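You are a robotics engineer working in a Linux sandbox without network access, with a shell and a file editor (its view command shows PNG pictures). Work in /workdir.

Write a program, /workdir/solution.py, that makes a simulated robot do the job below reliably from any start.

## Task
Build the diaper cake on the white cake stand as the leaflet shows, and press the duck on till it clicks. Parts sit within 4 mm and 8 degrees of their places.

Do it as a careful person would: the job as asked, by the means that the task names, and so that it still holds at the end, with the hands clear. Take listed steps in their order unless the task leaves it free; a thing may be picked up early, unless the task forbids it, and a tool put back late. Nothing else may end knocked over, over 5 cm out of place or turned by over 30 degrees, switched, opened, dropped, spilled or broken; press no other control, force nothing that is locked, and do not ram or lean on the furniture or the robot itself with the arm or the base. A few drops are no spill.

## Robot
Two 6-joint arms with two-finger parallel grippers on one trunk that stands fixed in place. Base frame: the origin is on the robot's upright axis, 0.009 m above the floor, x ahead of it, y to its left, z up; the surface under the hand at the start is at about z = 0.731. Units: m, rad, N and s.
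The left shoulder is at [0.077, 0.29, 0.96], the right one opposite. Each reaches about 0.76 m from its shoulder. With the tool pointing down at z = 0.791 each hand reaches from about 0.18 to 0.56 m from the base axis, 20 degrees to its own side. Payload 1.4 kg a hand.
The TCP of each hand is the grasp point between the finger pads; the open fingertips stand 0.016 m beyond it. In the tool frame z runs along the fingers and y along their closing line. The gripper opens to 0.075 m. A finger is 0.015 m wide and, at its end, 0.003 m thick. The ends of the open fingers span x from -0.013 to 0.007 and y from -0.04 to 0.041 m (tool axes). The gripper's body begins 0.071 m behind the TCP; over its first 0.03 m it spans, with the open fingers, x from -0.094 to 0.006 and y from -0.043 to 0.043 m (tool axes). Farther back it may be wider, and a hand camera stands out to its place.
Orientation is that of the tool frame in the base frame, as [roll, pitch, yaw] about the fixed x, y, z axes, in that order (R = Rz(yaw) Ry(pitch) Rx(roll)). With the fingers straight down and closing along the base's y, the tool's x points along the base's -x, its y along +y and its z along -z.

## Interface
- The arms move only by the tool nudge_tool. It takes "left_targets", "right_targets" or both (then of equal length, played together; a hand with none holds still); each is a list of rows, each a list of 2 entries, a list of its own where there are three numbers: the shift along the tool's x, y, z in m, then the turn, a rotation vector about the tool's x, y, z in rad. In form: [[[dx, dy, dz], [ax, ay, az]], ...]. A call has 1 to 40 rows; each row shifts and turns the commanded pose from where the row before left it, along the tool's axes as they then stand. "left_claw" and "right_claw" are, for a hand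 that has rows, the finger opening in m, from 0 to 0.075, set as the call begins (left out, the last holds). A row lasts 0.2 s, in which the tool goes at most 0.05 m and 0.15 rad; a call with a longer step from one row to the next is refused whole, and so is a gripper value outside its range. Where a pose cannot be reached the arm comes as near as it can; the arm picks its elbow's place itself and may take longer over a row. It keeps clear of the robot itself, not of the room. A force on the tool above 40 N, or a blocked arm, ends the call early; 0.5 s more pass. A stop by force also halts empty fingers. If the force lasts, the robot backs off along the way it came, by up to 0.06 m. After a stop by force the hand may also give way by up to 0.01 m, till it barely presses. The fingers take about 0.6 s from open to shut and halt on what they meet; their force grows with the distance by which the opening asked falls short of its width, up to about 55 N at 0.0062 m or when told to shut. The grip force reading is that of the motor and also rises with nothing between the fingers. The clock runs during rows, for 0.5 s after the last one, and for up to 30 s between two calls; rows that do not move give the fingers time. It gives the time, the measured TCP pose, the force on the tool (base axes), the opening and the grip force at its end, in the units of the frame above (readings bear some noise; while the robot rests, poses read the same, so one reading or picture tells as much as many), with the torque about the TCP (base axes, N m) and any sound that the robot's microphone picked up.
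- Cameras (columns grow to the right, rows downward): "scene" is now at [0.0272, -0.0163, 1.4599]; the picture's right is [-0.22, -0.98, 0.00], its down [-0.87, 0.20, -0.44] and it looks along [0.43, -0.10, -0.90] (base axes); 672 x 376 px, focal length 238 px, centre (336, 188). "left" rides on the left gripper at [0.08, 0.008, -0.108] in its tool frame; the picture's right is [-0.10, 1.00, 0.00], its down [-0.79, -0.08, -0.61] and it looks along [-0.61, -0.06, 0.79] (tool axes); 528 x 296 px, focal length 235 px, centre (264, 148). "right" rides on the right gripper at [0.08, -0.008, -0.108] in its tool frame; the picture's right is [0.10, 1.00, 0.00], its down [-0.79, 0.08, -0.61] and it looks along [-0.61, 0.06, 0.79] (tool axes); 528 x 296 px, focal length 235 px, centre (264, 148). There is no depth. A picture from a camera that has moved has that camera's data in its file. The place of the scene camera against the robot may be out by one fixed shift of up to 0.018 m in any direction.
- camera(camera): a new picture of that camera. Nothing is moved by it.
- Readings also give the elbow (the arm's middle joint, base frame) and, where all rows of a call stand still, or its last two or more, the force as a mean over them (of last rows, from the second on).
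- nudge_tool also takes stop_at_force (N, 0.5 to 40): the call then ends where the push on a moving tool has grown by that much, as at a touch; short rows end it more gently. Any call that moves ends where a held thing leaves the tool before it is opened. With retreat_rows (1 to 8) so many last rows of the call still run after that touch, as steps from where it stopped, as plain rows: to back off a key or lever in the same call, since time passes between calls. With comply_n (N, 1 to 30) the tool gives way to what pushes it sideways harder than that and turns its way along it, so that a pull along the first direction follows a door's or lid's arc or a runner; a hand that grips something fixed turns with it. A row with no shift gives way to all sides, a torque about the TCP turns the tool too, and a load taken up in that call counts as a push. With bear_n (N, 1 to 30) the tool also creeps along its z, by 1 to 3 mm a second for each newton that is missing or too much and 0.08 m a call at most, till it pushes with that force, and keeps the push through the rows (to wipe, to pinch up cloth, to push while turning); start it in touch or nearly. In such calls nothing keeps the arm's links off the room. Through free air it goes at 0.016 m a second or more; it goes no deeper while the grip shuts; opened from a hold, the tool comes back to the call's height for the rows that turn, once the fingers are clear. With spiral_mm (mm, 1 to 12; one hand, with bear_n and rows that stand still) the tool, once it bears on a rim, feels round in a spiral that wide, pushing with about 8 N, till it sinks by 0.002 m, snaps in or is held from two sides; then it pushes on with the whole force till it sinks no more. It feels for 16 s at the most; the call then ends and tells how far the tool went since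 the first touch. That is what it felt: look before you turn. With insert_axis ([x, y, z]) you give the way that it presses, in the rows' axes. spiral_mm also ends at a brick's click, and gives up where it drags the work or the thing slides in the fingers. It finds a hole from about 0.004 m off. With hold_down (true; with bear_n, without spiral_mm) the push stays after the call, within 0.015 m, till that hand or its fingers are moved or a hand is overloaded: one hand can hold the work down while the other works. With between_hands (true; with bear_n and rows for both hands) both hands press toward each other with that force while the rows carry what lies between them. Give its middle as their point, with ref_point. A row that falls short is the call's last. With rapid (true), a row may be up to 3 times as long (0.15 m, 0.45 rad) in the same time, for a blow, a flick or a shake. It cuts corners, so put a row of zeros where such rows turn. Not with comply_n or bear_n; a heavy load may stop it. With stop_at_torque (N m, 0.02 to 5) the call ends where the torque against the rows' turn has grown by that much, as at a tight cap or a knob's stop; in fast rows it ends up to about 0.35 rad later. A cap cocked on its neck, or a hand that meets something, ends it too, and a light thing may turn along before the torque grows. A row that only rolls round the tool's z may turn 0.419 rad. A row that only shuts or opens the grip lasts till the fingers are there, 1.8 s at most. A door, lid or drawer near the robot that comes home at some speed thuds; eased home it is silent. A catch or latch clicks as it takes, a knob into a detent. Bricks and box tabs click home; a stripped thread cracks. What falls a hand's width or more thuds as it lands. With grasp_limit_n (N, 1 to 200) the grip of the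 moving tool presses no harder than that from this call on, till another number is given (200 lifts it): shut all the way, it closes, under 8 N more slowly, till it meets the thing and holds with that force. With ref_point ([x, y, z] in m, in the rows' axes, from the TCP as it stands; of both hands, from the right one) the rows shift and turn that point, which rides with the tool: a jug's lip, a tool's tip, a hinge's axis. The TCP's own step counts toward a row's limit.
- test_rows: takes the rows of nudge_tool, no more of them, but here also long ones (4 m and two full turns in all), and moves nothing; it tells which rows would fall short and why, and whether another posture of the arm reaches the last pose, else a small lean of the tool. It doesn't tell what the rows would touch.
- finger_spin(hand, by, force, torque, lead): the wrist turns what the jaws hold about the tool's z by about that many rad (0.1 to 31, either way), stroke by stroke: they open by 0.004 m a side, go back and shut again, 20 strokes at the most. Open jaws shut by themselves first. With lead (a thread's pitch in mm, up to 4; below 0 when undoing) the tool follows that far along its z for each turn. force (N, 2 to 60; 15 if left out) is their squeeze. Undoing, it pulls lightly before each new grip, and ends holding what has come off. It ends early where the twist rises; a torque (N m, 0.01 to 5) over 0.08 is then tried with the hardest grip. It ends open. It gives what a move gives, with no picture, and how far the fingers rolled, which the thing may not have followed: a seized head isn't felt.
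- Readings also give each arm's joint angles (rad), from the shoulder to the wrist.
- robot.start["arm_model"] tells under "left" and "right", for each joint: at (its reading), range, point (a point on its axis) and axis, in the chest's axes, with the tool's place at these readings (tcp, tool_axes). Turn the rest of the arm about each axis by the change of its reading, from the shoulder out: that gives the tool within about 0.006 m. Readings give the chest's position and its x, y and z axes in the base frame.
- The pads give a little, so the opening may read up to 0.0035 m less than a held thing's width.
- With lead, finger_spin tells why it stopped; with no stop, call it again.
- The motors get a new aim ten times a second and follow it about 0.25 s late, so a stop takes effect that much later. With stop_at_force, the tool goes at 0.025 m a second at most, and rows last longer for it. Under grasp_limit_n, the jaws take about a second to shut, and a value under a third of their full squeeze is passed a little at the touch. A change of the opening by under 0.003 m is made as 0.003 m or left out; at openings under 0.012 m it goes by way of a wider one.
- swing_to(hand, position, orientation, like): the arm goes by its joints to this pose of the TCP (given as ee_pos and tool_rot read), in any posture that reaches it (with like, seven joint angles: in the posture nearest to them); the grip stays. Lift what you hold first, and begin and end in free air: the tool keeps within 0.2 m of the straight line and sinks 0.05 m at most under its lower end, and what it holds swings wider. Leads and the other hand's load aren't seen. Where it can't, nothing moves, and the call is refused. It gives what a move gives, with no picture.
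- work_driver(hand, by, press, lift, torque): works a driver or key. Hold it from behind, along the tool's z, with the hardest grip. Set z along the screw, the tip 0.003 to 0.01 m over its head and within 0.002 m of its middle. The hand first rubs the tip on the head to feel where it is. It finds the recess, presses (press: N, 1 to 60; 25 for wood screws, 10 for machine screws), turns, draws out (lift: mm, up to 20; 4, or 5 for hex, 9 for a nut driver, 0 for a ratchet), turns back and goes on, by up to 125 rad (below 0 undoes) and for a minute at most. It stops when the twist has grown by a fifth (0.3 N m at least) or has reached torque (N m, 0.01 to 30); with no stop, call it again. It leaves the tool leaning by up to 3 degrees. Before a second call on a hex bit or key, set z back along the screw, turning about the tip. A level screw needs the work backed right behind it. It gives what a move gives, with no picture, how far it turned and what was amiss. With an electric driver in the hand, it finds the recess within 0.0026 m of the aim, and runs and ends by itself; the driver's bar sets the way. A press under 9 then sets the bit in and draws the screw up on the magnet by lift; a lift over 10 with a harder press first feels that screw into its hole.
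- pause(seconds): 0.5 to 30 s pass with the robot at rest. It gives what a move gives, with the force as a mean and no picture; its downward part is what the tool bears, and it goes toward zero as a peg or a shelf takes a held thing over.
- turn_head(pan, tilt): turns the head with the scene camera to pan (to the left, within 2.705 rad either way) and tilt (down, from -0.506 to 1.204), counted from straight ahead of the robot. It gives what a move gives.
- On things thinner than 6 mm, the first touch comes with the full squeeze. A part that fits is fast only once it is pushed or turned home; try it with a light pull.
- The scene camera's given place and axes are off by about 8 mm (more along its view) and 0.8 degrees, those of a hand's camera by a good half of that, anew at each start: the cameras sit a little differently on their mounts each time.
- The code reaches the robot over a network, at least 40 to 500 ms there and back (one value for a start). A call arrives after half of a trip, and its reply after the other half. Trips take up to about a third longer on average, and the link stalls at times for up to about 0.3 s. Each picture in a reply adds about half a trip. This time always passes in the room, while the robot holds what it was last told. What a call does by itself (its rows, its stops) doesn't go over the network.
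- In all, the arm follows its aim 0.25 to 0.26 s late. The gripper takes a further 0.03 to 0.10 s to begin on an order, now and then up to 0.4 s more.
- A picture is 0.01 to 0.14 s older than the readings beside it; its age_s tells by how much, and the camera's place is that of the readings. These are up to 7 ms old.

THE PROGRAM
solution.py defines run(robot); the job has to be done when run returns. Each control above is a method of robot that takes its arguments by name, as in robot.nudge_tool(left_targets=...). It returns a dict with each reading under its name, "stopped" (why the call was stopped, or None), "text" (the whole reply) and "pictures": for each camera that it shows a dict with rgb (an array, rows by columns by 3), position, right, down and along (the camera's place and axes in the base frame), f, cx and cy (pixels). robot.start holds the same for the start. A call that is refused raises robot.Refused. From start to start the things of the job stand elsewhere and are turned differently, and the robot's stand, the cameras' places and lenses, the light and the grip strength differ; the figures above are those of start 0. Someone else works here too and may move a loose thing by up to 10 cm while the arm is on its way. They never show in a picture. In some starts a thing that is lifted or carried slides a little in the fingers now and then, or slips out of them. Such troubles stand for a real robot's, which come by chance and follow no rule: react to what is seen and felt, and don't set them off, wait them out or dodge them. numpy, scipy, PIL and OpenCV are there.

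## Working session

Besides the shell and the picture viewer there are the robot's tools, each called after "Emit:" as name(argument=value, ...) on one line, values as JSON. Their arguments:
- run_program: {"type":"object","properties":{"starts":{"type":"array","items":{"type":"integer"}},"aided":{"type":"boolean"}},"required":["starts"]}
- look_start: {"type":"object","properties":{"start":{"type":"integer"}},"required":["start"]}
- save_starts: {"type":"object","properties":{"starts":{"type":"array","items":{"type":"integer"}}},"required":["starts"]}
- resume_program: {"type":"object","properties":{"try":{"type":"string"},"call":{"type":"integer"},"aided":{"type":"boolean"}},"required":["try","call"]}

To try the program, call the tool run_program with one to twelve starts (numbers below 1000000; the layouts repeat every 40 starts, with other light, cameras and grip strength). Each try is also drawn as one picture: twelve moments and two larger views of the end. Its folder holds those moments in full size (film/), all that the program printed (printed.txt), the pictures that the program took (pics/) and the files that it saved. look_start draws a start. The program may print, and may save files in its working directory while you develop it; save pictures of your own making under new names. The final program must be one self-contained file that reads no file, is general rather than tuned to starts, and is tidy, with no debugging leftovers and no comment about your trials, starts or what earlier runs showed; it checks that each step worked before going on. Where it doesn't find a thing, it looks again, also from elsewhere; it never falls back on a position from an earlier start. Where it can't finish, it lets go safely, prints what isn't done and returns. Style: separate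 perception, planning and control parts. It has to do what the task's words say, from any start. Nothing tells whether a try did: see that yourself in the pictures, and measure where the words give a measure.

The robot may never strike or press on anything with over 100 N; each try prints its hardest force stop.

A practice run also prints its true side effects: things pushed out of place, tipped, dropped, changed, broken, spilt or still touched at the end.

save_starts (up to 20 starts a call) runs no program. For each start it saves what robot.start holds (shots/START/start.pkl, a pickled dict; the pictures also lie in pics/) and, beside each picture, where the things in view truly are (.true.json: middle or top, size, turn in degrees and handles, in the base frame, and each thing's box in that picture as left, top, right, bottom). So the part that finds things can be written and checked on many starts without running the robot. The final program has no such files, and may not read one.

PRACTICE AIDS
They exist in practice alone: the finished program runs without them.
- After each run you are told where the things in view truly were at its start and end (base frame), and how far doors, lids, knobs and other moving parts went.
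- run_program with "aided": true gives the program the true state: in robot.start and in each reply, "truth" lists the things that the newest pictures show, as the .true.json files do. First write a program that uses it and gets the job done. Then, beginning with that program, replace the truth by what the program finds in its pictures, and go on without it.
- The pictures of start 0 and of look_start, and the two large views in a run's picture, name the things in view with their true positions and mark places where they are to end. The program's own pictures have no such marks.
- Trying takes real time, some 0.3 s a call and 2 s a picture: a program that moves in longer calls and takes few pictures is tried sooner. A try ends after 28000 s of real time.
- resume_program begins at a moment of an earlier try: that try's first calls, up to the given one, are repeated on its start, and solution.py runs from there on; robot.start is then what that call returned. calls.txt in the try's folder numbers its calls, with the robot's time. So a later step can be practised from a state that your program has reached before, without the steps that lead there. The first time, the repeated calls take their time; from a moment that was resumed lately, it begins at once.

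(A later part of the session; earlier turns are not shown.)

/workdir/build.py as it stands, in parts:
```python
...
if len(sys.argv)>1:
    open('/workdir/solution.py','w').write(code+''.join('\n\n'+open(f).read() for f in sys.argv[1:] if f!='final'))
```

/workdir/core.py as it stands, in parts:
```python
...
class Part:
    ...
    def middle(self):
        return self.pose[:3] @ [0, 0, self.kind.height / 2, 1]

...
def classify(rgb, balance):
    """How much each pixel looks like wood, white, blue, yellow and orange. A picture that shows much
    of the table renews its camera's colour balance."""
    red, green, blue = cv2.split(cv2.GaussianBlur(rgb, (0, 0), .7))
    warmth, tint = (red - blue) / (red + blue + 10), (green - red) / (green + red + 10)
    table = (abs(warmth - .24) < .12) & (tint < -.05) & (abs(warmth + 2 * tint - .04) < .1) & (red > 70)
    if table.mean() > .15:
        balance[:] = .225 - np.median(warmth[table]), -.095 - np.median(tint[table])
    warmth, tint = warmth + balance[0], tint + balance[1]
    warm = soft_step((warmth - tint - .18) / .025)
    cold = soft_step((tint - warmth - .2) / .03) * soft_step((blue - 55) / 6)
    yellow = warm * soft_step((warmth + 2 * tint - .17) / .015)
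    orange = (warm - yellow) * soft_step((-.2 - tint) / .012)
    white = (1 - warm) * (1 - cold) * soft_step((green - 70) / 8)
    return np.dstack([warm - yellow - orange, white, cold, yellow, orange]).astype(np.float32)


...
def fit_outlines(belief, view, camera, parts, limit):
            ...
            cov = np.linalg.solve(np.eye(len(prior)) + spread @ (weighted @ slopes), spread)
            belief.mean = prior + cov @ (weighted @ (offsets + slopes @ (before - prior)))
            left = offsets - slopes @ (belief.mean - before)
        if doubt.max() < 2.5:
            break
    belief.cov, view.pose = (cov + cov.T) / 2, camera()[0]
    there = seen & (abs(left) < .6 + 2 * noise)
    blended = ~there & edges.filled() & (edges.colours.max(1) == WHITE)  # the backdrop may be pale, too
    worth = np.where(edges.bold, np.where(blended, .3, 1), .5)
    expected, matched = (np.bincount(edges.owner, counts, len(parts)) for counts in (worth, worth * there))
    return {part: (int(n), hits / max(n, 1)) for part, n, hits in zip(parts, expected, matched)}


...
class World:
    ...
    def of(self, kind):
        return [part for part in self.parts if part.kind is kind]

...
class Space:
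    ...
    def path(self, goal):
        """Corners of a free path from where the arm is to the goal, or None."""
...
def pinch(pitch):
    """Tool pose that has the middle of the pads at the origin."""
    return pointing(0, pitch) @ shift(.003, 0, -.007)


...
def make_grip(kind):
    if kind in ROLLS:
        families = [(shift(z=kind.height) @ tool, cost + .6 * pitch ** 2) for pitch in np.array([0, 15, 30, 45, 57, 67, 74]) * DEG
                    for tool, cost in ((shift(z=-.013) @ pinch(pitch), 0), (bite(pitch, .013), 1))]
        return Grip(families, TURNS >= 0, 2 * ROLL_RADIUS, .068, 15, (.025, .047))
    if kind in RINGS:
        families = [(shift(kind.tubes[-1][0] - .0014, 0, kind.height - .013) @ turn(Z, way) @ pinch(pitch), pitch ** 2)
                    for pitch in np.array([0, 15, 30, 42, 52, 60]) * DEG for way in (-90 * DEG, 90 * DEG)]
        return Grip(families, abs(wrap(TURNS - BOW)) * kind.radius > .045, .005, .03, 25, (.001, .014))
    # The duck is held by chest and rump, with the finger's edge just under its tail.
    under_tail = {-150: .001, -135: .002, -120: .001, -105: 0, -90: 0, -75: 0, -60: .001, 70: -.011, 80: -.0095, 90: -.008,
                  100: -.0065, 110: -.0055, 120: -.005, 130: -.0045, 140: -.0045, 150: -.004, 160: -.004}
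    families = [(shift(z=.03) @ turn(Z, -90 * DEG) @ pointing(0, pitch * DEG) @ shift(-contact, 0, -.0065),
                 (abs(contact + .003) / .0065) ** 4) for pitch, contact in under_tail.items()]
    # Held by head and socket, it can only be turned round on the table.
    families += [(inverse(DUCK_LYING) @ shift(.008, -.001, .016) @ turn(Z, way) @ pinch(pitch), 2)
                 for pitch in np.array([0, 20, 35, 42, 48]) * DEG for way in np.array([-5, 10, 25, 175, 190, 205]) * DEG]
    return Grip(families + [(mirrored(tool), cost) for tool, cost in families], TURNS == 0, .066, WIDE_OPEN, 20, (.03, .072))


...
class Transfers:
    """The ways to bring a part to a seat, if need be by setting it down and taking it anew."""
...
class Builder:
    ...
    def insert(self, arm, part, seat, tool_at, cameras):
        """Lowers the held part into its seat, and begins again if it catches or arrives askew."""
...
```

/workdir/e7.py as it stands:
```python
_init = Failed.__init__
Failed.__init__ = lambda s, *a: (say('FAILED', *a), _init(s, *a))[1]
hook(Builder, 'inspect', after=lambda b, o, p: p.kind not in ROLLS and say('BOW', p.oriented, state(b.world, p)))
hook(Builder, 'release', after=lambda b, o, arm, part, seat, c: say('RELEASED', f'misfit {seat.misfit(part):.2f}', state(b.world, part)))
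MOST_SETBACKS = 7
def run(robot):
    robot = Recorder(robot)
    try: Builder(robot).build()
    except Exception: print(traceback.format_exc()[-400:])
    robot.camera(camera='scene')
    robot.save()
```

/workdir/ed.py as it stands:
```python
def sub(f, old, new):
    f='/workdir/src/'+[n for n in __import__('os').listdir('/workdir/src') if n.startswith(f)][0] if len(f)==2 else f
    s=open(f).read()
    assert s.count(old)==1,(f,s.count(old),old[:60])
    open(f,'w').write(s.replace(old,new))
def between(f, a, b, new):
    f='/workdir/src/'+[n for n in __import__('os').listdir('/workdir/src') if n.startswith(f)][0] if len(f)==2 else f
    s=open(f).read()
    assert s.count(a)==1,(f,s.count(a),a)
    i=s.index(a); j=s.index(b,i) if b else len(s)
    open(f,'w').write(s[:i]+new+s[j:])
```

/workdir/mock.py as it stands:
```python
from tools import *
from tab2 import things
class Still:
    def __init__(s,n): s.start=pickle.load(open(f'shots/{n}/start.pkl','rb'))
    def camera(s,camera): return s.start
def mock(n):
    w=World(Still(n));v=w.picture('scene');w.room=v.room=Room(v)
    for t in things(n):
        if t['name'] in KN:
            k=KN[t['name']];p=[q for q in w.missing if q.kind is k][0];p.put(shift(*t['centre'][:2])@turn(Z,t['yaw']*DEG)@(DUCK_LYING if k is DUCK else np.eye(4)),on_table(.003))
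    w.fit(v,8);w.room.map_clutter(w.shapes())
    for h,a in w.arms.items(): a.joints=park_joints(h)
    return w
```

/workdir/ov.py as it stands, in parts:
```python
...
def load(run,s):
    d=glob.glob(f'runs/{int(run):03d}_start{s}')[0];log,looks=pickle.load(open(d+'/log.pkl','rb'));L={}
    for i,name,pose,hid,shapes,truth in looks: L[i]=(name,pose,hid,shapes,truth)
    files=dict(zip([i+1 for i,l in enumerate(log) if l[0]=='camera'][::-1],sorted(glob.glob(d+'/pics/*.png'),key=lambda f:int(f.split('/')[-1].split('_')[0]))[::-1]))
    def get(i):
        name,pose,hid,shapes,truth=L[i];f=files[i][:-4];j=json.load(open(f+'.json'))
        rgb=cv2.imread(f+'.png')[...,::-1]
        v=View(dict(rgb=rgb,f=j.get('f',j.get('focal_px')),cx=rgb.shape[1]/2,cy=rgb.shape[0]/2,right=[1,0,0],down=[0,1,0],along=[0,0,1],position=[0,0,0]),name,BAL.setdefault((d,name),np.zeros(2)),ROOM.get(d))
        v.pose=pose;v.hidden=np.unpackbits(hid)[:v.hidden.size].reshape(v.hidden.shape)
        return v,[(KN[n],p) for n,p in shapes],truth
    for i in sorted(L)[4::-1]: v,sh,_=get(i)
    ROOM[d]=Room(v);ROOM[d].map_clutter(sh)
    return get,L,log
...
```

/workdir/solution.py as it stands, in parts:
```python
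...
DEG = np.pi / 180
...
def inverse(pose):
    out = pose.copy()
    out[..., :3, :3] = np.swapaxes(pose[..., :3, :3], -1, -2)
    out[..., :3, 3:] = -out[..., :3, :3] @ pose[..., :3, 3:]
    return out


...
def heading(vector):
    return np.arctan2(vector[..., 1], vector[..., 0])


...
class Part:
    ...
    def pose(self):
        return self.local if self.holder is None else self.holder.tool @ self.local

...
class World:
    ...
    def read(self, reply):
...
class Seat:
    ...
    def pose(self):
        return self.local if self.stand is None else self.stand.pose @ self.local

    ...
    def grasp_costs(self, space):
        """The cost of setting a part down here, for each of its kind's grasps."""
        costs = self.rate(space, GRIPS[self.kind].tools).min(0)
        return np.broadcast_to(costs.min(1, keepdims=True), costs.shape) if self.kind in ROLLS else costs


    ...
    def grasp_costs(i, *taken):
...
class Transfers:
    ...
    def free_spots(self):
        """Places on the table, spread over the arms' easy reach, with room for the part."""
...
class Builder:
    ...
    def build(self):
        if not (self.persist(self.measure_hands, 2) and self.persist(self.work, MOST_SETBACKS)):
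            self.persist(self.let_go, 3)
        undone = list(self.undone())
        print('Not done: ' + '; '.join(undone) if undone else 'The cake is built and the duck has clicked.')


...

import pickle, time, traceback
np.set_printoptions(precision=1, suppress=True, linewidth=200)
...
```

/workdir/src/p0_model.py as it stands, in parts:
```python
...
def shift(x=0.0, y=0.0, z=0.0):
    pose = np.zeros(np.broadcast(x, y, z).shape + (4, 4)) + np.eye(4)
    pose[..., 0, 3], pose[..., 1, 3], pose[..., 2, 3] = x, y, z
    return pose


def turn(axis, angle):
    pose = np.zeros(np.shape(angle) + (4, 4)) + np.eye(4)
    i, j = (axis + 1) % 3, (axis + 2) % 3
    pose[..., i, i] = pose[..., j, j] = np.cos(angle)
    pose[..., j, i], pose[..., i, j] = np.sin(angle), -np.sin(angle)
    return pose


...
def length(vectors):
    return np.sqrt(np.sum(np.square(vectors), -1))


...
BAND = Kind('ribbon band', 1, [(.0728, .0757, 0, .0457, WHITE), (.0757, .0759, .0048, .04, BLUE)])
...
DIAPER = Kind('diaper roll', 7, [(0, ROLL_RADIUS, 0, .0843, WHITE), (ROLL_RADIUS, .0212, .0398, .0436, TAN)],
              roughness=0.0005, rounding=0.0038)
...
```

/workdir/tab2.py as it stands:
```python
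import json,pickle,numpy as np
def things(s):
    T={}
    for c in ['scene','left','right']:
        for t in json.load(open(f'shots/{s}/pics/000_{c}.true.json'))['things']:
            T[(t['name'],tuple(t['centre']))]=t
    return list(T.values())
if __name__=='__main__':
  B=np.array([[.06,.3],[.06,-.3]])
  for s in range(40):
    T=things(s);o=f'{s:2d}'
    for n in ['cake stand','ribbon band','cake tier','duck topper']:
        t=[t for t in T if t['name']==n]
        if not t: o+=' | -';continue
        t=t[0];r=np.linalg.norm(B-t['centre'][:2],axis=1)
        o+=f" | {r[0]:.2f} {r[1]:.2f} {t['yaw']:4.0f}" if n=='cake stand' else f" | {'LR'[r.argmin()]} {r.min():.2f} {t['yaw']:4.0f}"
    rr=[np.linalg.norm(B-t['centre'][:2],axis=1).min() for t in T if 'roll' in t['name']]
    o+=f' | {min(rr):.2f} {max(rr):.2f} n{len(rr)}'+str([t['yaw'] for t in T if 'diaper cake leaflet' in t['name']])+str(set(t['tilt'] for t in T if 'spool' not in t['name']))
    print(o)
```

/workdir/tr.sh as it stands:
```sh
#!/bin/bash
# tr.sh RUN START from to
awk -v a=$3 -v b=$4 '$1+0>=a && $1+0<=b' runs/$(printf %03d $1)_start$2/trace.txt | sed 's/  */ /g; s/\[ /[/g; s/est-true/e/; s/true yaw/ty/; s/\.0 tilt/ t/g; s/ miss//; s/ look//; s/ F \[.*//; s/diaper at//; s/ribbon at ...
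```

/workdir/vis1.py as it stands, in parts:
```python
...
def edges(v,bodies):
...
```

View /workdir/v/a.png

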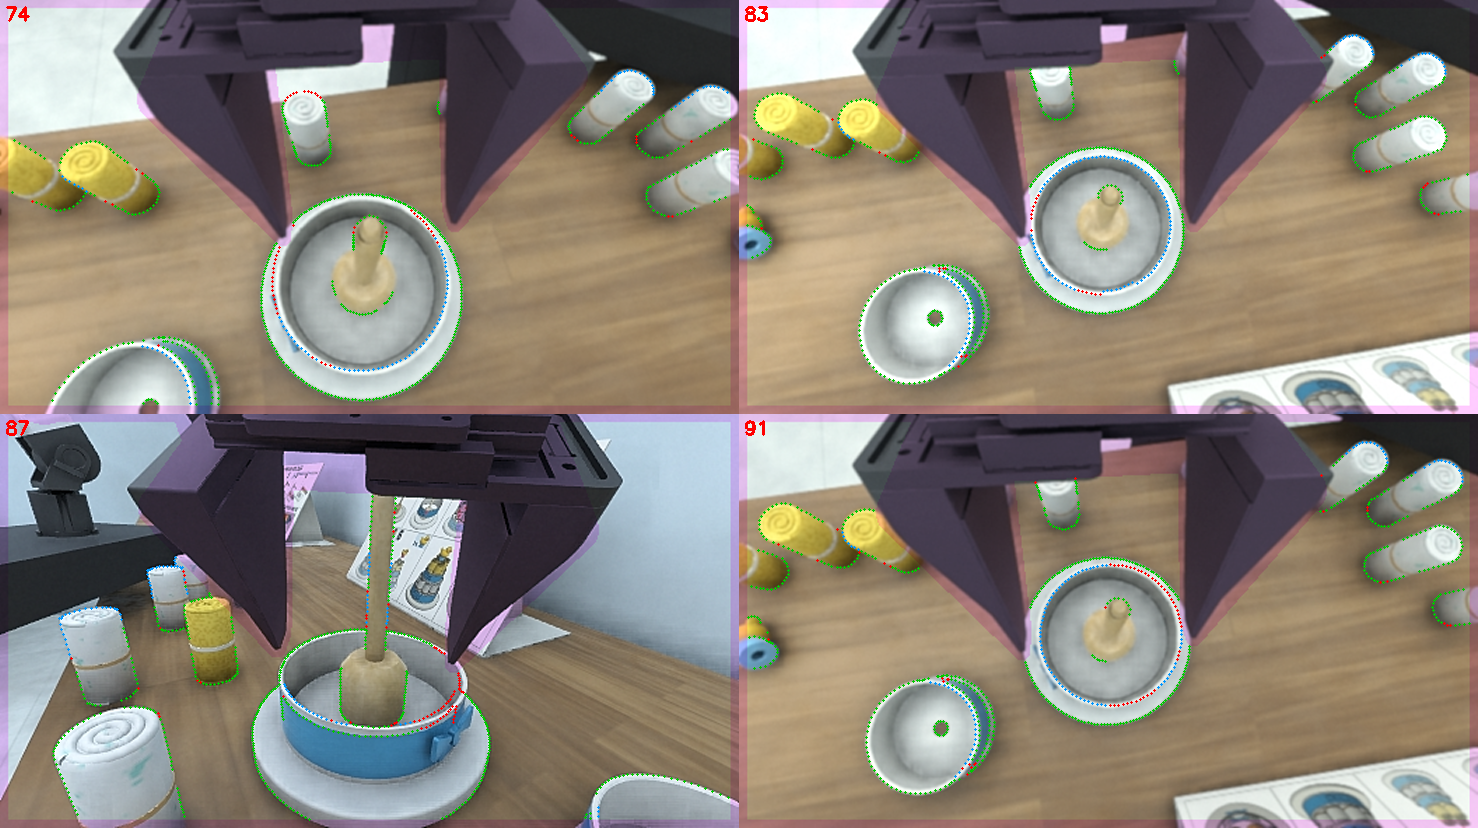

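```bash
cd /workdir && for s in 1 3 4 10 21 22 25 27; do echo "== $s"; grep -E "BOW|RELEASED.*(ribbon|cake t|duck)" runs/020_start$s/trace.txt | sed -E 's/misfit [0-9.]+ //; s/at \[[^]]* ([0-9.]+) *\] yaw/z\1/; s/tilt.*true yaw/\//; s/tilt.*//; s/RELEASED/R/; s/BOW True/B/; s/ribbon/band/; s/cake t/tier/; s/duck t/duck/; s/\.0 $//' | tr '\n' ';'; echo; done; cat t_bow2.py | head -40
```

```text
== 1
26 B band z22.9 -91 / -90;44 R band z22.8 -170 / -169;46 B band z22.8 -170 / -169;78 R band z38.9 75 / 78;89 B band z38.8 77 / 78;392 B tier z21.6 -20 / -20;411 R tier z21.6 20 / 19;413 B tier z21.6 20 / 19;446 R tier z127.7 78 / 75;466 B tier z127.6 75 / 75;606 B duck z17. 59 / 59;648 R duck z233. 74 / 72;654 B duck z233. 71 / 72;688 R duck z233. 78 / 78;694 B duck z233. 77 / 78;
== 3
38 B band z22.9 93 / 94;72 R band z38.8 73 / 72;75 B band z38.8 72 / 72;326 B tier z21.7 -89 / -88;345 R tier z21.7 -20 / -19;347 B tier z21.7 -19 / -19;384 R tier z127.7 71 / 71;387 B tier z127.7 71 / 71;516 B duck z17. 60 / 60;534 R duck z17. 150 / 150;534 B duck z17. 150 / 150;563 R duck z233. 71 / 71;569 B duck z233. 70 / 71;
== 4
30 B band z22.8 132 / 134;64 R band z38.9 102 / 104;79 B band z38.9 102 / 104;342 B tier z21.6 2 / 2;376 R tier z127.7 102 / 99;385 B tier z127.6 100 / 99;519 B duck z17. -173 / -172;540 R duck z17. 151 / 151;540 B duck z17. 151 / 151;576 R duck z233. 102 / 103;581 B duck z233. 102 / 103;
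== 10
28 B band z22.9 -103 / -103;50 R band z22.9 -120 / -123;53 B band z22.9 -123 / -123;70 R band z22.9 160 / 159;72 B band z22.9 158 / 159;113 R band z38.9 144 / 147;124 B band z38.9 146 / 147;461 B tier z21.7 -114 / -112;480 R tier z21.7 -120 / -119;485 B tier z21.7 -120 / -119;521 R tier z127.7 145 / 149;530 B tier z127.7 148 / 149;669 B duck z17. 84 / 84;687 R duck z17. 110 / 111;687 B duck z17. 110 / 111;717 R duck z233. 146 / 148;722 B duck z233. 146 / 148;
== 21
31 B band z22.9 8 / 9;49 R band z22.9 70 / 70;69 B band z22.9 69 / 70;105 R band z38.9 78 / 80;112 B band z38.8 78 / 80;379 BOW False tier z21.7 70 / 59;406 R tier z21.7 160 / 150;411 B tier z21.7 150 / 150;453 R tier z127.7 78 / 81;462 B tier z127.7 80 / 81;625 B duck z17. 155 / 155;638 B duck z17. 156 / 157;648 B duck z17. 155 / 156;674 R duck z17. -169 / -168;674 B duck z17. -169 / -168;713 R duck z233. 78 / 78;719 B duck z233. 76 / 78;
== 22
26 B band z22.8 22 / 22;45 R band z22.8 150 / 151;47 B band z22.8 151 / 151;82 R band z38.9 132 / 132;87 B band z38.9 133 / 132;339 BOW False tier z21.6 71 / 104;372 R tier z21.6 161 / -170;380 B tier z21.6 -170 / -170;421 R tier z127.7 133 / 138;428 B tier z127.7 136 / 138;578 B duck z17. 158 / 158;602 R duck z17. -178 / -179;602 B duck z17. -178 / -179;635 R duck z233. 134 / 135;641 B duck z233. 134 / 135;
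== 25
28 B band z22.8 -80 / -79;94 R band z38.8 134 / 135;99 B band z38.8 135 / 135;425 B tier z21.6 -87 / -86;447 R tier z21.6 -120 / -120;450 B tier z21.6 -120 / -120;488 R tier z127.6 136 / 139;495 B tier z127.7 137 / 139;635 B duck z17. 46 ;655 R duck z17. 40 / 40;655 B duck z17. 40 / 40;688 R duck z233. 138 / 140;693 B duck z233. 140 / 140;
== 27
32 B band z22.8 -170 / -169;78 R band z38.9 175 / 177;81 B band z38.9 177 / 177;359 B tier z21.6 141 / 142;396 R tier z127.6 178 / -178;399 B tier z127.6 180 / -178;557 B duck z17. -138 / -138;576 R duck z17. -158 / -158;576 B duck z17. -158 / -158;609 R duck z233. 178 / 179;614 B duck z233. -180 / 179;
from bowdata2 import *
def prep(view,shapes):
    h,w=view.hidden.shape
    depth,colours=(a.reshape(w,h).T for a in cast_rays(view.eye,view.rays(grid(range(w),range(h))),shapes))
    return depth,view.colours@[-1,-1,1,-1]*(view.hidden==0)*~ndimage.binary_dilation(colours==BLUE)
def ev(view,pre,pose,kind,par,yaws):
    W,x0,x1,mid,h0,h1=np.array(par)/1e3
    depth,gain=pre
    x,y,z=grid(np.linspace(x0,x1,5),np.linspace(-1,1,61),np.linspace(-1,1,15)).T
    pts=carry(pose@turn(Z,yaws+BOW),np.c_[kind.tubes[-1][1]+x,W*y,mid+z*(h0+(h1-h0)*abs(y))])
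    r,c=view.index(view.project(pts))
    flat=np.sort(np.where(view.depth(pts)<depth[r,c],r*depth.shape[1]+c,0),1)
    return np.sum(gain.ravel()[flat[:,1:]]*(np.diff(flat,axis=1)>0),1)
D=data([17]);Y_=np.arange(-12,13)*DEG
for k in RINGS:
    L=[(s,i,v,prep(v,sh),P,eye) for run,s,i,kk,v,P,sh,eye in D if kk is k and length(eye)>.15]
    f=lambda par:-sum(ev(d[2],d[3],d[4],k,par,np.zeros(1)).max() for d in L)
    par=np.array([25 if k is BAND else 18.7,-1,3,25.5,4,8.]);best=b0=f(par)
    for st in (1,.5,.25):
        for j in (0,1,2,3,5):
            for sg in (1,-1):
                while True:
                    p=par.copy();p[j]+=sg*st;c=f(p)
                    if c<best: par,best=p,c
                    else: break
    print(k.name,par,b0,best)
    for s,i,v,pre,P,eye in L:
        e=ndimage.gaussian_filter1d(ev(v,pre,P,k,par,Y_),1.5);j=e.argmax()
        if e.max()>15:print(f'{s}/{i} az {wrap(heading(eye)-BOW)/DEG:.0f} el {np.arctan2(eye[2],length(eye[:2]))/DEG:.0f} err {j-12} sc {e.max():.0f} sharp {e.max()-e[abs(np.arange(25)-j)>=5].max():.0f}',end=' | ')
    print()
```

```bash
cd /workdir && for a in "22 380 421" "10 485 521" "27 359 396" "4 342 376" "25 450 488"; do set -- $a; echo "== $1"; ./tr.sh 20 $1 $2 $3 | grep -E "PICK|part" | sed -E 's/all [0-9]+ [0-9.]+ part//; s/t=.*//' | cut -c1-110; done
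```

```text
== 22
380 right  225 0.99  [-178.9 -76.3 21.6] yaw 161 tilt 0.0 e [-0.1 0.7 -0.4] ty -170 t 0
380 PICK left cake tier [419. -42. 22.] pitch 52 q [-1. 0.9 1.6 0.1 -0.7 -0.8] 
383 scene  0 0.00  [-178.9 -76.4 21.6] yaw -170 tilt 0.0 e [-0.1 0.6 -0.4] ty -170 t 0
384 left  186 0.95  [-178.7 -76.8 21.6] yaw -170 tilt 0.0 e [0.2 0.2 -0.4] ty -170 t 0
390 left  195 0.92  [-188.1 -76.3 42.2] yaw -167 tilt 1.8 e [0.6 -0.4 -0.8] ty -161 t 1
393 scene  51 0.95  [0. 0.3 252. ] yaw 134 tilt 0.1 e [1.7 -1. -0. ] ty 140 t 1
394 left  194 0.87  [0.1 0.1 252.2] yaw 134 tilt 0.1 e [1.7 -1.2 0.2] ty 140 t 1
395 right  151 0.84  [-0.4 0.5 252.7] yaw 134 tilt 0.5 e [1.2 -0.7 0.7] ty 140 t 1
397 left  192 0.89  [-1.6 -0.2 233.8] yaw 133 tilt 0.3 e [1.1 -0.4 -0.2] ty 139 t 0
398 right  132 0.82  [-1.8 0. 233.9] yaw 134 tilt 0.2 e [0.9 -0.2 -0.1] ty 139 t 0
415 left  174 0.99  [0.4 0.6 128.6] yaw 133 tilt 0.4 e [0. -0.6 -0.4] ty 139 t 1
416 right  49 0.82  [0.6 0.6 129. ] yaw 133 tilt 0.8 e [0.3 -0.7 0. ] ty 139 t 1
420 left  185 0.89  [0.1 0.8 127.6] yaw 133 tilt 0.0 e [-0.2 0.5 -0.4] ty 138 t 0
421 right  75 0.88  [0.2 0.7 127.7] yaw 133 tilt 0.0 e [-0.1 0.5 -0.3] ty 138 t 0
== 10
485 left  233 0.96  [-158.4 123.2 21.7] yaw -120 tilt 0.0 e [0.8 1.7 0.7] ty -119 t 0
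485 PICK right cake tier [419. -22. 22.] pitch 42 q [0.4 0.8 1.7 0.1 -0.6 -0.8] 
488 scene  154 1.00  [-158.1 123.3 21.7] yaw -120 tilt 0.0 e [1.1 1.8 0.7] ty -119 t 0
489 right  213 0.96  [-158.3 123.2 21.7] yaw -120 tilt 0.0 e [0.8 1.7 0.7] ty -119 t 0
494 right  244 0.91  [-162.8 117.5 44.9] yaw -118 tilt 1.9 e [0.3 2.9 -0.1] ty -115 t 2
497 scene  105 0.88  [-0.1 -2.7 249.9] yaw 145 tilt 1.3 e [1.4 0.2 0.9] ty 149 t 1
498 right  236 0.81  [-0.4 -2.5 249.3] yaw 145 tilt 1.6 e [1.1 0.3 0.3] ty 148 t 1
499 left  177 0.82  [-0.5 -2.6 249.3] yaw 145 tilt 1.6 e [1. 0.3 0.3] ty 148 t 1
501 right  235 0.79  [0.2 0.4 227.1] yaw 145 tilt 1.7 e [1.8 0.2 0.1] ty 148 t 1
502 left  165 0.83  [-0.1 0.4 227.2] yaw 145 tilt 1.6 e [1.5 0.2 0.2] ty 148 t 1
515 right  192 0.93  [-0.2 0.6 129.5] yaw 145 tilt 0.3 e [1.4 -0.6 -0.5] ty 148 t 1
516 left  89 0.85  [-0.2 0.6 129.8] yaw 145 tilt 0.6 e [1.3 -0.6 -0.2] ty 148 t 1
520 right  171 0.86  [-0.9 0.2 127.7] yaw 145 tilt 0.0 e [-0.4 0.1 -0.3] ty 149 t 0
521 left  108 0.91  [-0.8 0.2 127.7] yaw 145 tilt 0.0 e [-0.3 0.1 -0.3] ty 149 t 0
== 27
359 right  0 0.00  [-21.8 46.1 63.2] yaw 3 tilt 0.0 e [1.2 1.1 0.2] ty 54 t 0
359 PICK right cake tier [701. -280. 22.] pitch 52 q [-0. 1.1 1.3 -0.3 0.1 0. ] 
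361 scene  146 1.00  [131. -273.4 21.6] yaw 141 tilt 0.0 e [-0.4 -0.6 -0.4] ty 142 t 0
362 right  229 1.00  [130.9 -273.4 21.6] yaw 141 tilt 0.0 e [-0.5 -0.6 -0.4] ty 142 t 0
370 right  254 0.92  [121.5 -274. 41.7] yaw 143 tilt 2.4 e [1. -0.2 -0.3] ty 148 t 2
373 scene  95 0.93  [1.8 -2.8 252.1] yaw 177 tilt 0.6 e [-2.3 3.2 1.1] ty -178 t 0
374 right  250 0.88  [1.3 -2.6 252. ] yaw 178 tilt 0.5 e [-2.7 3.4 1. ] ty -178 t 0
375 left  184 0.89  [1.7 -2.4 251.9] yaw 177 tilt 0.4 e [-2.4 3.6 0.9] ty -178 t 0
377 right  251 0.88  [-2.6 -0.2 234.9] yaw 178 tilt 0.8 e [-1.6 3.8 0.9] ty -177 t 1
378 left  209 0.86  [-2.6 -0.3 234.8] yaw 178 tilt 0.7 e [-1.7 3.7 0.8] ty -177 t 1
390 right  223 0.96  [-0.1 -0.2 128.3] yaw 178 tilt 0.2 e [-0.2 0.8 0.3] ty -177 t 0
391 left  103 0.92  [0.1 0. 128.7] yaw 178 tilt 0.4 e [0. 1. 0.7] ty -177 t 0
395 right  171 0.92  [-0.1 -0.4 127.6] yaw 178 tilt 0.0 e [-0.2 0.6 -0.4] ty -178 t 0
396 left  114 0.85  [-0. -0.5 127.6] yaw 178 tilt 0.0 e [-0.1 0.5 -0.4] ty -178 t 0
== 4
342 right  0 0.00  [0.3 49. 63.2] yaw 19 tilt 0.0 e [1.3 0. 0.2] ty 154 t 0
342 PICK right cake tier [595. -437. 22.] pitch 42 q [-0. 1. 1.2 0.3 0.5 0.6] 
344 scene  156 0.99  [10.6 -253.1 21.6] yaw 2 tilt 0.0 e [-2.3 -2.1 0.6] ty 2 t 0
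345 right  243 1.00  [10.8 -253.1 21.6] yaw 2 tilt 0.0 e [-2.2 -2.1 0.6] ty 2 t 0
352 right  255 0.91  [4. -248.7 42.9] yaw -0 tilt 1.7 e [-2.1 -2.7 0.9] ty -3 t 1
355 scene  71 0.97  [-0.7 -3.5 249.2] yaw 101 tilt 1.3 e [0.3 0.6 0.2] ty 99 t 1
356 right  235 0.87  [-0.1 -3.8 248.9] yaw 101 tilt 1.2 e [0.9 0.3 -0.1] ty 99 t 1
357 left  185 0.85  [-0.4 -4. 249.4] yaw 101 tilt 1.2 e [0.6 0.2 0.4] ty 99 t 1
359 right  237 0.87  [-0.5 0.2 234.5] yaw 102 tilt 0.6 e [0.5 0.4 0.5] ty 99 t 0
360 left  192 0.86  [-0.8 0. 234.7] yaw 102 tilt 0.6 e [0.2 0.2 0.7] ty 99 t 0
370 right  205 0.99  [0.6 0.9 128.7] yaw 102 tilt 0.4 e [0.6 0.1 -0.3] ty 99 t 1
371 left  67 0.90  [0.4 0.7 128.9] yaw 102 tilt 0.5 e [0.4 -0.1 -0.1] ty 99 t 1
375 right  153 0.94  [-0.2 0.2 127.7] yaw 102 tilt 0.0 e [-0.2 -0.6 0.7] ty 99 t 0
376 left  109 0.85  [0.1 0.4 127.7] yaw 102 tilt 0.0 e [0.1 -0.4 0.7] ty 99 t 0
== 25
450 left  235 0.95  [-202.9 -2.7 21.6] yaw -120 tilt 0.0 e [0.2 0.8 -0.4] ty -120 t 0
450 PICK left cake tier [380. 120. 22.] pitch 42 q [-0.7 0.8 1.6 0.8 -0.7 -1.5] 
452 scene  126 1.00  [-203.1 -2.6 21.6] yaw -120 tilt 0.0 e [0. 0.9 -0.4] ty -120 t 0
453 left  222 0.99  [-203.2 -2.5 21.6] yaw -120 tilt 0.0 e [-0.1 1. -0.4] ty -120 t 0
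460 left  239 0.87  [-206.9 -5.3 50.1] yaw -118 tilt 1.3 e [-0.8 1.1 -0.9] ty -114 t 2
463 scene  70 0.98  [-3.7 -0. 247.4] yaw 137 tilt 1.7 e [2. -0.3 -0.6] ty 139 t 1
464 left  234 0.89  [-3.6 -0.2 247.1] yaw 136 tilt 1.9 e [2.1 -0.4 -0.9] ty 139 t 1
465 right  174 0.86  [-3.9 0. 247.5] yaw 136 tilt 1.8 e [1.8 -0.2 -0.5] ty 139 t 1
467 left  234 0.90  [2.1 1.2 234.1] yaw 137 tilt 0.5 e [1.7 -1. 0.1] ty 140 t 0
468 right  183 0.88  [1.9 1.3 234.2] yaw 137 tilt 0.4 e [1.5 -0.9 0.2] ty 140 t 0
482 left  197 0.99  [0. 0.2 128.7] yaw 136 tilt 0.3 e [1.7 -1. -0.3] ty 139 t 1
483 right  54 0.88  [-0.2 0.4 128.9] yaw 136 tilt 0.3 e [1.5 -0.9 -0.1] ty 139 t 1
487 left  183 1.00  [-0.5 0.8 127.7] yaw 136 tilt 0.0 e [0.1 -0.5 -0.3] ty 139 t 0
488 right  107 0.91  [-0.4 0.7 127.6] yaw 136 tilt 0.0 e [0.3 -0.6 -0.4] ty 139 t 0
```

```bash
cd /workdir && for d in runs/01[2-9]_* runs/020_*; do [ -f $d/trace.txt ] && echo "$d $(grep -c PICK $d/trace.txt) $(grep -c 'FAILED.*slipped' $d/trace.txt)"; done | awk '{n++; p+=$2; s+=$3; if($3>0) print} END{print n,p,s}'; ./tr.sh 20 6 47 62 | cut -c1-150; ./tr.sh 20 10 28 50 | cut -c1-150 | grep -v glide
```

```text
runs/015_start4 2 1
runs/016_start1 1 1
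runs/017_start0 22 1
runs/020_start6 2 1
42 401 4
47 left all 591 0.95 part 264 0.94  [128. 299.9 22.8] yaw -150 tilt 0.0 e [-0.5 1.5 -0.2] ty -150 t 0
47 BOW True  [128. 299.9 22.8] yaw -150 tilt 0.0 e [-0.5 1.5 -0.2] ty -150 t 0
47 PICK left ribbon band [580. 132. 23.] pitch 52 q [-0.5 0.8 1.9 -0.4 0. 0.1] t=301 cpu=49
49 scene all 734 0.97 part 10 1.00  [129. 300.2 22.8] yaw -150 tilt 0.0 e [0.5 1.8 -0.2] ty -150 t 0
50 left all 459 0.90 part 199 0.88  [128.4 299.2 22.8] yaw -150 tilt 0.0 e [-0.1 0.8 -0.2] ty -150 t 0
51 glide [-1.1 2.5 -1.3] z 63
52 settle [1. 3.2 -0.1]
53 glide [-1.8 1.4 -3.3] z 35
54 settle [-0.7 0.1 0.2]
55 grip (0, 25) 0.0038 26.9
56 glide [-0.1 0.8 -1.8] z 64
57 left all 402 0.76 part 121 0.46  [100.1 316. 40.5] yaw -149 tilt 3.3 e [-29.3 20.6 15.5] ty -152 t 2
57 PLACE cake [0. 0. 16.] yaw 140
58 !! {'stopped': 'stopped in row 23 (left hand): the held thing left the tool; the commanded pose is now the measured one', 'heard': 'thud', 'stopped
58 FAILED the ribbon band has slipped out of the fingers
60 scene all 769 0.97 
60 scene all 0 0.00 
62 left all 252 0.96 
62 left all 0 0.00 
28 left all 690 0.96 
28 BOW True  [62.8 194.8 22.9] yaw -103 tilt 0.0 e [1.9 -0.6 0.9] ty -103 t 0
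28 PICK left ribbon band [641. 49. 23.] pitch 52 q [-0.5 1. 1.3 0.1 -0.7 -0.8] t=244 cpu=38
30 scene all 752 0.97 part 64 1.00  [62.4 194.8 22.9] yaw -103 tilt 0.0 e [1.4 -0.5 0.9] ty -103 t 0
31 left all 390 0.92 part 238 0.93  [62.4 194.9 22.9] yaw -103 tilt 0.0 e [1.5 -0.4 0.9] ty -103 t 0
33 settle [1.5 -2.2 1.3]
34 settle [-0.5 -1.1 -0.4]
35 grip (0, 25) 0.004 25.5
37 left all 329 0.98 part 183 1.00  [49.9 190.1 43.1] yaw -108 tilt 1.7 e [1.1 -0.9 -1.9] ty -111 t 1
37 PLACE table [590. 60. 0.] yaw 180
37 FAILED the ribbon band cannot be set down as it is held
40 scene all 820 0.98 part 0 0.00  [-346.1 607.1 300.4] yaw -79 tilt 23.0 e [6. 3.7 -0.6] ty -82 t 22
40 scene all 0 0.00 
40 PLACE table [530. 390. 0.] yaw -120
42 left all 183 1.00 part 183 1.00  [-50.3 536.3 60.5] yaw -120 tilt 1.1 e [5.2 0.9 -2.5] ty -123 t 1
44 settle [1.6 -0.7 -0. ]
47 grip (np.float64(0.029),) 0.029 0.2
50 left all 283 0.97 part 259 0.98  [-44.2 536.1 22.9] yaw -120 tilt 0.0 e [6.3 1.7 0.9] ty -123 t 0
50 RELEASED misfit 0.94  [-44.2 536.1 22.9] yaw -120 tilt 0.0 e [6.3 1.7 0.9] ty -123 t 0
```

```bash
cd /workdir && python ov.py 20 6 3 1.0 50 57 60; python - <<'E'
import pickle
log,looks=pickle.load(open('/workdir/runs/020_start6/log.pkl','rb'))
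for i in (53,54,55,56,57,58,59):
    print(i+1,log[i][0],[ (t['centre'],t['yaw'],t['tilt']) for t in log[i][2].get('truth') or [] if t['name']=='ribbon band'], log[i][2].get('left_finger_gap'))
E
```

```text
54 nudge_tool [([0.574, 0.133, 0.764], -150.0, 0)] 0.0304
55 nudge_tool [([0.567, 0.134, 0.766], -145.0, 1)] 0.0038
56 nudge_tool [([0.575, 0.13, 0.766], -152.0, 2)] 0.0018
57 camera [([0.575, 0.13, 0.766], -152.0, 2)] None
58 nudge_tool [([0.425, -0.131, 0.783], 142.0, 5)] 0.0
59 nudge_tool [([0.425, -0.131, 0.783], 142.0, 5)] 0.0
60 camera [([0.425, -0.131, 0.783], 142.0, 5)] None
```

View /workdir/v/a.png

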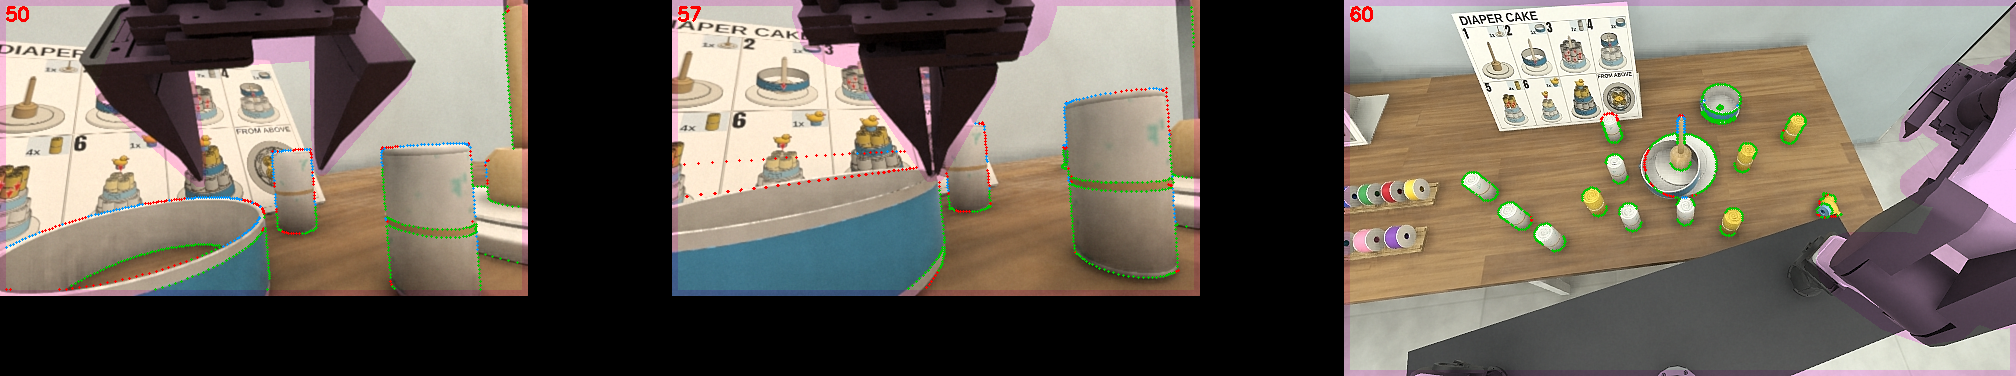

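```bash
cd /workdir && cp -r src src_v3 && python - <<'E'
import sys; sys.path.insert(0,'/workdir')
from ed import *
between('p1', "    table = (abs(warmth - .24) < .12)", "    warmth, tint = warmth + balance[0]", '''    hue = (warmth - tint) * (abs(warmth + 2 * tint - .04) < .11) * (red > 70)
    table = (hue > .06) & (abs(hue - (.32 - balance @ [1, -1] if balance.any() else np.percentile(hue, 94))) < .11)
    if table.mean() > .1:
        balance[:] = .225 - np.median(warmth[table]), -.095 - np.median(tint[table])
''')
sub('p1', '''A picture that shows much
    of the table renews its camera's colour balance."""''', '''A picture that shows much
    of the table, the warmest large surface, renews its camera's colour balance."""''')
sub('p1', "worth = np.where(edges.bold, np.where(blended, .3, 1), .5)", "worth = edges.bold * np.where(blended, .3, 1)")
sub('p3', '''        families = [(shift(kind.tubes[-1][0] - .0014, 0, kind.height - .013) @ turn(Z, way) @ pinch(pitch), pitch ** 2)
''', '''        wall = shift(kind.tubes[-1][0] - .0014, 0, kind.height - .013)
        families = [(wall @ turn(Z, way) @ shift(.0055 * np.tan(pitch)) @ pinch(pitch), pitch ** 2)
''')
E
python build.py dbg.py e7.py; cat > t_col2.py <<'E'
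from tools import *
import glob
rows=[]
for d in sorted(glob.glob('shots/*'),key=lambda d:int(d.split('/')[1])):
    st=pickle.load(open(d+'/start.pkl','rb'))
    for name,p in st['pictures'].items():
        b=np.zeros(2);c=classify(p['rgb'].astype(np.float32),b);b1=b.copy()
        for _ in range(3): c=classify(p['rgb'].astype(np.float32),b)
        rows.append((int(d.split('/')[1]),name,*b.round(3),abs(b-b1).max().round(3),c[...,0].mean().round(2),c[...,1].mean().round(2)))
A=np.array([r[2:] for r in rows],float);print(len(rows));print(np.percentile(A,[0,2,10,50,90,98,100],axis=0).round(3).tolist())
for r in rows:
    if abs(r[2])>.05 or r[4]>.008: print(*r)
E
python t_col2.py; cat t_take.py; ./tr.sh 20 22 0 1000 | grep -B8 "did not get round" | cut -c1-130
```

```text
120
[[-0.147, -0.08, 0.0, 0.12, 0.25], [-0.088, -0.03, 0.0, 0.13, 0.27], [-0.057, -0.016, 0.0, 0.16, 0.299], [-0.022, 0.005, 0.0, 0.355, 0.485], [0.024, 0.025, 0.0, 0.521, 0.71], [0.044, 0.046, 0.001, 0.546, 0.756], [0.123, 0.08, 0.001, 0.57, 0.77]]
1 right -0.076 0.038 0.0 0.22 0.57
5 right -0.082 0.038 0.0 0.27 0.53
6 left -0.091 0.042 0.0 0.47 0.36
8 right 0.07 -0.051 0.0 0.53 0.29
14 scene -0.061 0.022 0.0 0.19 0.73
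17 scene -0.065 0.031 0.0 0.2 0.61
19 scene -0.099 0.057 0.0 0.25 0.58
20 right -0.057 0.025 0.0 0.4 0.42
21 scene -0.056 0.016 0.0 0.19 0.71
21 right -0.053 0.011 0.0 0.17 0.64
21 left -0.071 0.026 0.0 0.48 0.33
23 scene -0.052 0.029 0.0 0.19 0.63
26 scene -0.057 0.02 0.0 0.2 0.64
26 right -0.147 0.08 0.0 0.34 0.51
27 right -0.084 0.023 0.0 0.17 0.7
28 scene -0.069 0.022 0.0 0.23 0.62
28 right -0.054 0.0 0.0 0.26 0.6
29 scene -0.066 0.034 0.0 0.21 0.65
30 left -0.052 0.014 0.0 0.35 0.47
31 left -0.08 0.048 0.0 0.53 0.31
34 right 0.123 -0.08 0.0 0.57 0.27
from mock import *
for n in range(40):
    w=mock(n);o=[]
    for p in w.parts:
        if p is not w.stand and min(length((p.middle-m.shoulder[:3,3])[:2]) for m in w.arms.values())>.55 or p.kind in RINGS or p.middle[0]<.26:
            order=[BAND,DIAPER,TIER,TERRY,DUCK];gone=[q for q in w.parts if q.kind in order[:order.index(p.kind)+1]]
            c=Transfers(w,p,gone).take.min()
            if c>4: o.append((p.kind.name,p.middle[:2].round(2).tolist(),round(c,1)))
    if o: print(n,o)
498 left all 276 0.98 part 40 0.97  [-0.9 -29.9 152.1] yaw 28 tilt 0.0 e [0.1 0.1 0.1] ty 25 t 0
498 RELEASED misfit 0.26  [-0.9 -29.9 152.1] yaw 28 tilt 0.0 e [0.1 0.1 0.1] ty 25 t 0
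498 PICK left terry roll [413. -262. 42.] pitch 57 q [-1.1 1.1 1.1 -0. -0.4 -0.2] t=954 cpu=68
501 scene all 518 0.94 part 0 0.00  [-184.6 -295.5 42.1] yaw -38 tilt 0.0 e [-0.6 -0.5 0.1] ty 93 t 0
502 left all 102 0.97 part 56 0.95  [-184.9 -295.2 42.1] yaw -38 tilt 0.0 e [-0.9 -0.2 0.1] ty 93 t 0
503 glide [1. -8.6 8.5] z 101
504 settle [-1.2 -2.2 -5.4]
505 glide [0.9 -1.4 7.1] z 73
505 FAILED the fingers did not get round the terry roll
```

```bash
cd /workdir && (time python t_take.py) 2>&1 | cut -c1-250; cat > t_last.py <<'E'
from mock import *
w=mock(11);b=w.of(BAND)[0]
print('11 take',Transfers(w,b).take.min((1,2)))
for p in w.parts:
    if p is not b and length(p.middle-b.middle)<.25: print(p.kind.name,p.middle.round(2),Transfers(w,b,[p]).take.min((1,2)))
w=mock(16);b=min(w.of(DIAPER),key=lambda p:length(p.middle[:2]-[.216,.336]))
print(b.middle,Transfers(w,b,w.of(DIAPER)).take.min((1,2)))
E
python t_last.py; tail -30 runs/020_start16/trace.txt | grep -v glide | cut -c1-150 | tail -12
```

```text
4 [('duck topper', [0.6, -0.58], np.float64(4.5))]
14 [('cake tier', [0.72, 0.06], np.float64(6.8))]
16 [('duck topper', [0.71, -0.31], np.float64(4.6))]
21 [('cake tier', [0.77, -0.27], np.float64(6.6)), ('duck topper', [0.79, -0.42], np.float64(inf))]
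22 [('duck topper', [0.72, -0.36], np.float64(4.6))]
24 [('cake tier', [0.75, -0.06], np.float64(inf))]
35 [('duck topper', [0.67, -0.26], np.float64(4.4))]

real	0m14.797s
user	0m19.963s
sys	0m1.407s
11 take [0.42  inf]
diaper roll [0.48 0.09 0.04] [0.42  inf]
diaper roll [0.47 0.22 0.04] [0.41  inf]
diaper roll [0.38 0.13 0.04] [0.42  inf]
[0.22 0.34 0.04] [0.36 1.65]
767   look right all 218 0.97 part 1 1.00 diaper at [38.  32.8 64. ] yaw -18 tilt 0.1 est-true [-0.   0.8  0. ] true yaw 135.0 tilt 1
768   grip (np.float64(0.066),) 0.0664 0.1
771   look left all 459 0.95 part 81 0.95 diaper at [36.9 33.7 63.2] yaw -18 tilt 0.0 est-true [-0.1  0.7  0.2] true yaw 135.0 tilt 0
772   look right all 258 0.98 part 13 0.92 diaper at [37.  33.8 63.2] yaw -18 tilt 0.0 est-true [-0.   0.8  0.2] true yaw 135.0 tilt 0
772 RELEASED misfit 0.18 diaper at [37.  33.8 63.2] yaw -18 tilt 0.0 est-true [-0.   0.8  0.2] true yaw 135.0 tilt 0
773 FAILED no hand can bring the diaper roll to its place
775   look scene all 627 0.95 part 11 1.00 diaper at [37.  33.8 63.2] yaw -18 tilt 0.0 est-true [-0.   0.8  0.2] true yaw 135.0 tilt 0
775   look scene all 0 0.00 
775 FAILED no hand can bring the diaper roll to its place
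776   look scene all 627 0.94 part 11 1.00 diaper at [37.  33.6 63.2] yaw -18 tilt 0.0 est-true [-0.   0.6  0.2] true yaw 135.0 tilt 0
776   look scene all 0 0.00 
776 FAILED no hand can bring the diaper roll to its place
```

```bash
cd /workdir && cat > replay.py <<'E'
"""replay(run, start, upto): the Builder of a logged try, as it stood after that many calls (uses the try's own code)"""
import pickle,glob,json,cv2,numpy as np,importlib.util,os,sys
class End(BaseException): pass
class Play:
    class Refused(Exception): pass
    def __init__(s,d,upto):
        s.log=pickle.load(open(d+'/log.pkl','rb'))[0];s.i=0;s.upto=upto
        s.files=dict(zip([i for i,l in enumerate(s.log) if l[0]=='camera'][::-1],sorted(glob.glob(d+'/pics/*.png'),key=lambda f:int(f.split('/')[-1].split('_')[0]))[::-1]))
        s.start=pickle.load(open(d+'/start.pkl' if os.path.exists(d+'/start.pkl') else f"/workdir/shots/{d.split('start')[-1]}/start.pkl",'rb'))
    def __getattr__(s,name):
        def call(**kw):
            if s.i>=s.upto: raise End
            while name=='camera' and s.log[s.i][0]!='camera': s.i+=1;s.world.read(s.log[s.i-1][2])
            if name!='camera' and s.log[s.i][0]=='camera': return s.last
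            out=dict(s.log[s.i][2])
            if name=='camera':
                assert kw==s.log[s.i][1],(s.i,kw,s.log[s.i][1])
                f=s.files[s.i][:-4];j=json.load(open(f+'.json'));p=dict(s.start['pictures'][kw['camera']]);p['rgb']=cv2.imread(f+'.png')[...,::-1];out['pictures']={kw['camera']:p}
            else: s.last=out
            s.i+=1;return out
        return call
def replay(run,start,upto,code=None):
    d=glob.glob(f'/workdir/runs/{run:03d}_start{start}')[0]
    src=open(code or d+'/solution.py').read().split('import pickle, time, traceback')[0]
    import types;m=types.ModuleType('old');sys.modules['old']=m;exec(src,m.__dict__)
    r=Play(d,upto);b=m.Builder(r);r.world=b.world
    try: b.build()
    except End: pass
    return m,b
E
cat > t_last.py <<'E'
from replay import *
m,b=replay(20,11,29);globals().update({k:v for k,v in vars(m).items() if k[0]!='_'});w=b.world
p=w.of(BAND)[0];T=Transfers(w,p);s=b.seats[BAND][0]
print(T.take.min((1,2)),[s.grasp_costs(sp).min() for sp in T.spaces],heading(s.pose[:3,0])/DEG,np.round(T.free_spots(),2).tolist())
print([np.flatnonzero(np.isfinite(s.grasp_costs(sp)).any(1)) for sp in T.spaces],[np.flatnonzero(np.isfinite(t).any(1)) for t in T.take])
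cv2.imwrite('v/a.png',cv2.resize(np.dstack([w.room.table*100,w.room.bare*100,np.clip(w.room.field[...,5]*2000,0,255)]).astype(np.uint8)[::-1,::-1],None,fx=3,fy=3))
m,b=replay(20,16,775);globals().update({k:v for k,v in vars(m).items() if k[0]!='_'});w=b.world
p=[p for p in w.of(DIAPER) if not p.seat];print([q.middle for q in p]);T=Transfers(w,p[0]);s=[s for s in b.seats[DIAPER] if all(q.seat is not s for q in w.parts)][0]
print(T.take.min((1,2)),[s.grasp_costs(sp).min() for sp in T.spaces],heading(s.pose[:3,0])/DEG,np.round(T.free_spots(),2).tolist())
print([np.flatnonzero(np.isfinite(s.grasp_costs(sp)).any(1)) for sp in T.spaces],[np.flatnonzero(np.isfinite(t).any(1)) for t in T.take])
print([((inverse(s.pose)@q.pose)[:3,3]*1e3).round(1) for q in w.cake])
E
time python t_last.py
```

```text
Setback: no hand can bring the ribbon band to its place
Setback: no hand can bring the ribbon band to its place
Setback: no hand can bring the ribbon band to its place
[0.47405041        inf] [np.float64(4.845808603281462), np.float64(0.10514927598927225)] 136.0 [[0.62, 0.21], [0.61, 0.16], [0.74, -0.43], [0.48, 0.48], [0.78, -0.13]]
[array([10, 11]), array([ 6,  7,  8,  9, 10, 11])] [array([2, 3, 4, 5, 6, 7, 9]), array([], dtype=int64)]
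Setback: the fingers did not get round the ribbon bandTraceback (most recent call last):
  File "/workdir/t_last.py", line 7, in <module>
    m,b=replay(20,16,775);globals().update({k:v for k,v in vars(m).items() if k[0]!='_'});w=b.world
        ~~~~~~^^^^^^^^^^^
  File "/workdir/replay.py", line 27, in replay
    try: b.build()
         ~~~~~~~^^
  File "<string>", line 2161, in build
  File "<string>", line 2154, in persist
  File "<string>", line 2122, in work
  File "<string>", line 1812, in take_stock
  File "<string>", line 1063, in survey
  File "<string>", line 1104, in look
  File "<string>", line 990, in picture
  File "/workdir/replay.py", line 17, in call
    assert kw==s.log[s.i][1],(s.i,kw,s.log[s.i][1])
           ^^^^^^^^^^^^^^^^^
AssertionError: (151, {'camera': 'scene'}, {'camera': 'left'})

real	1m21.435s
user	1m29.763s
sys	0m1.018s
```

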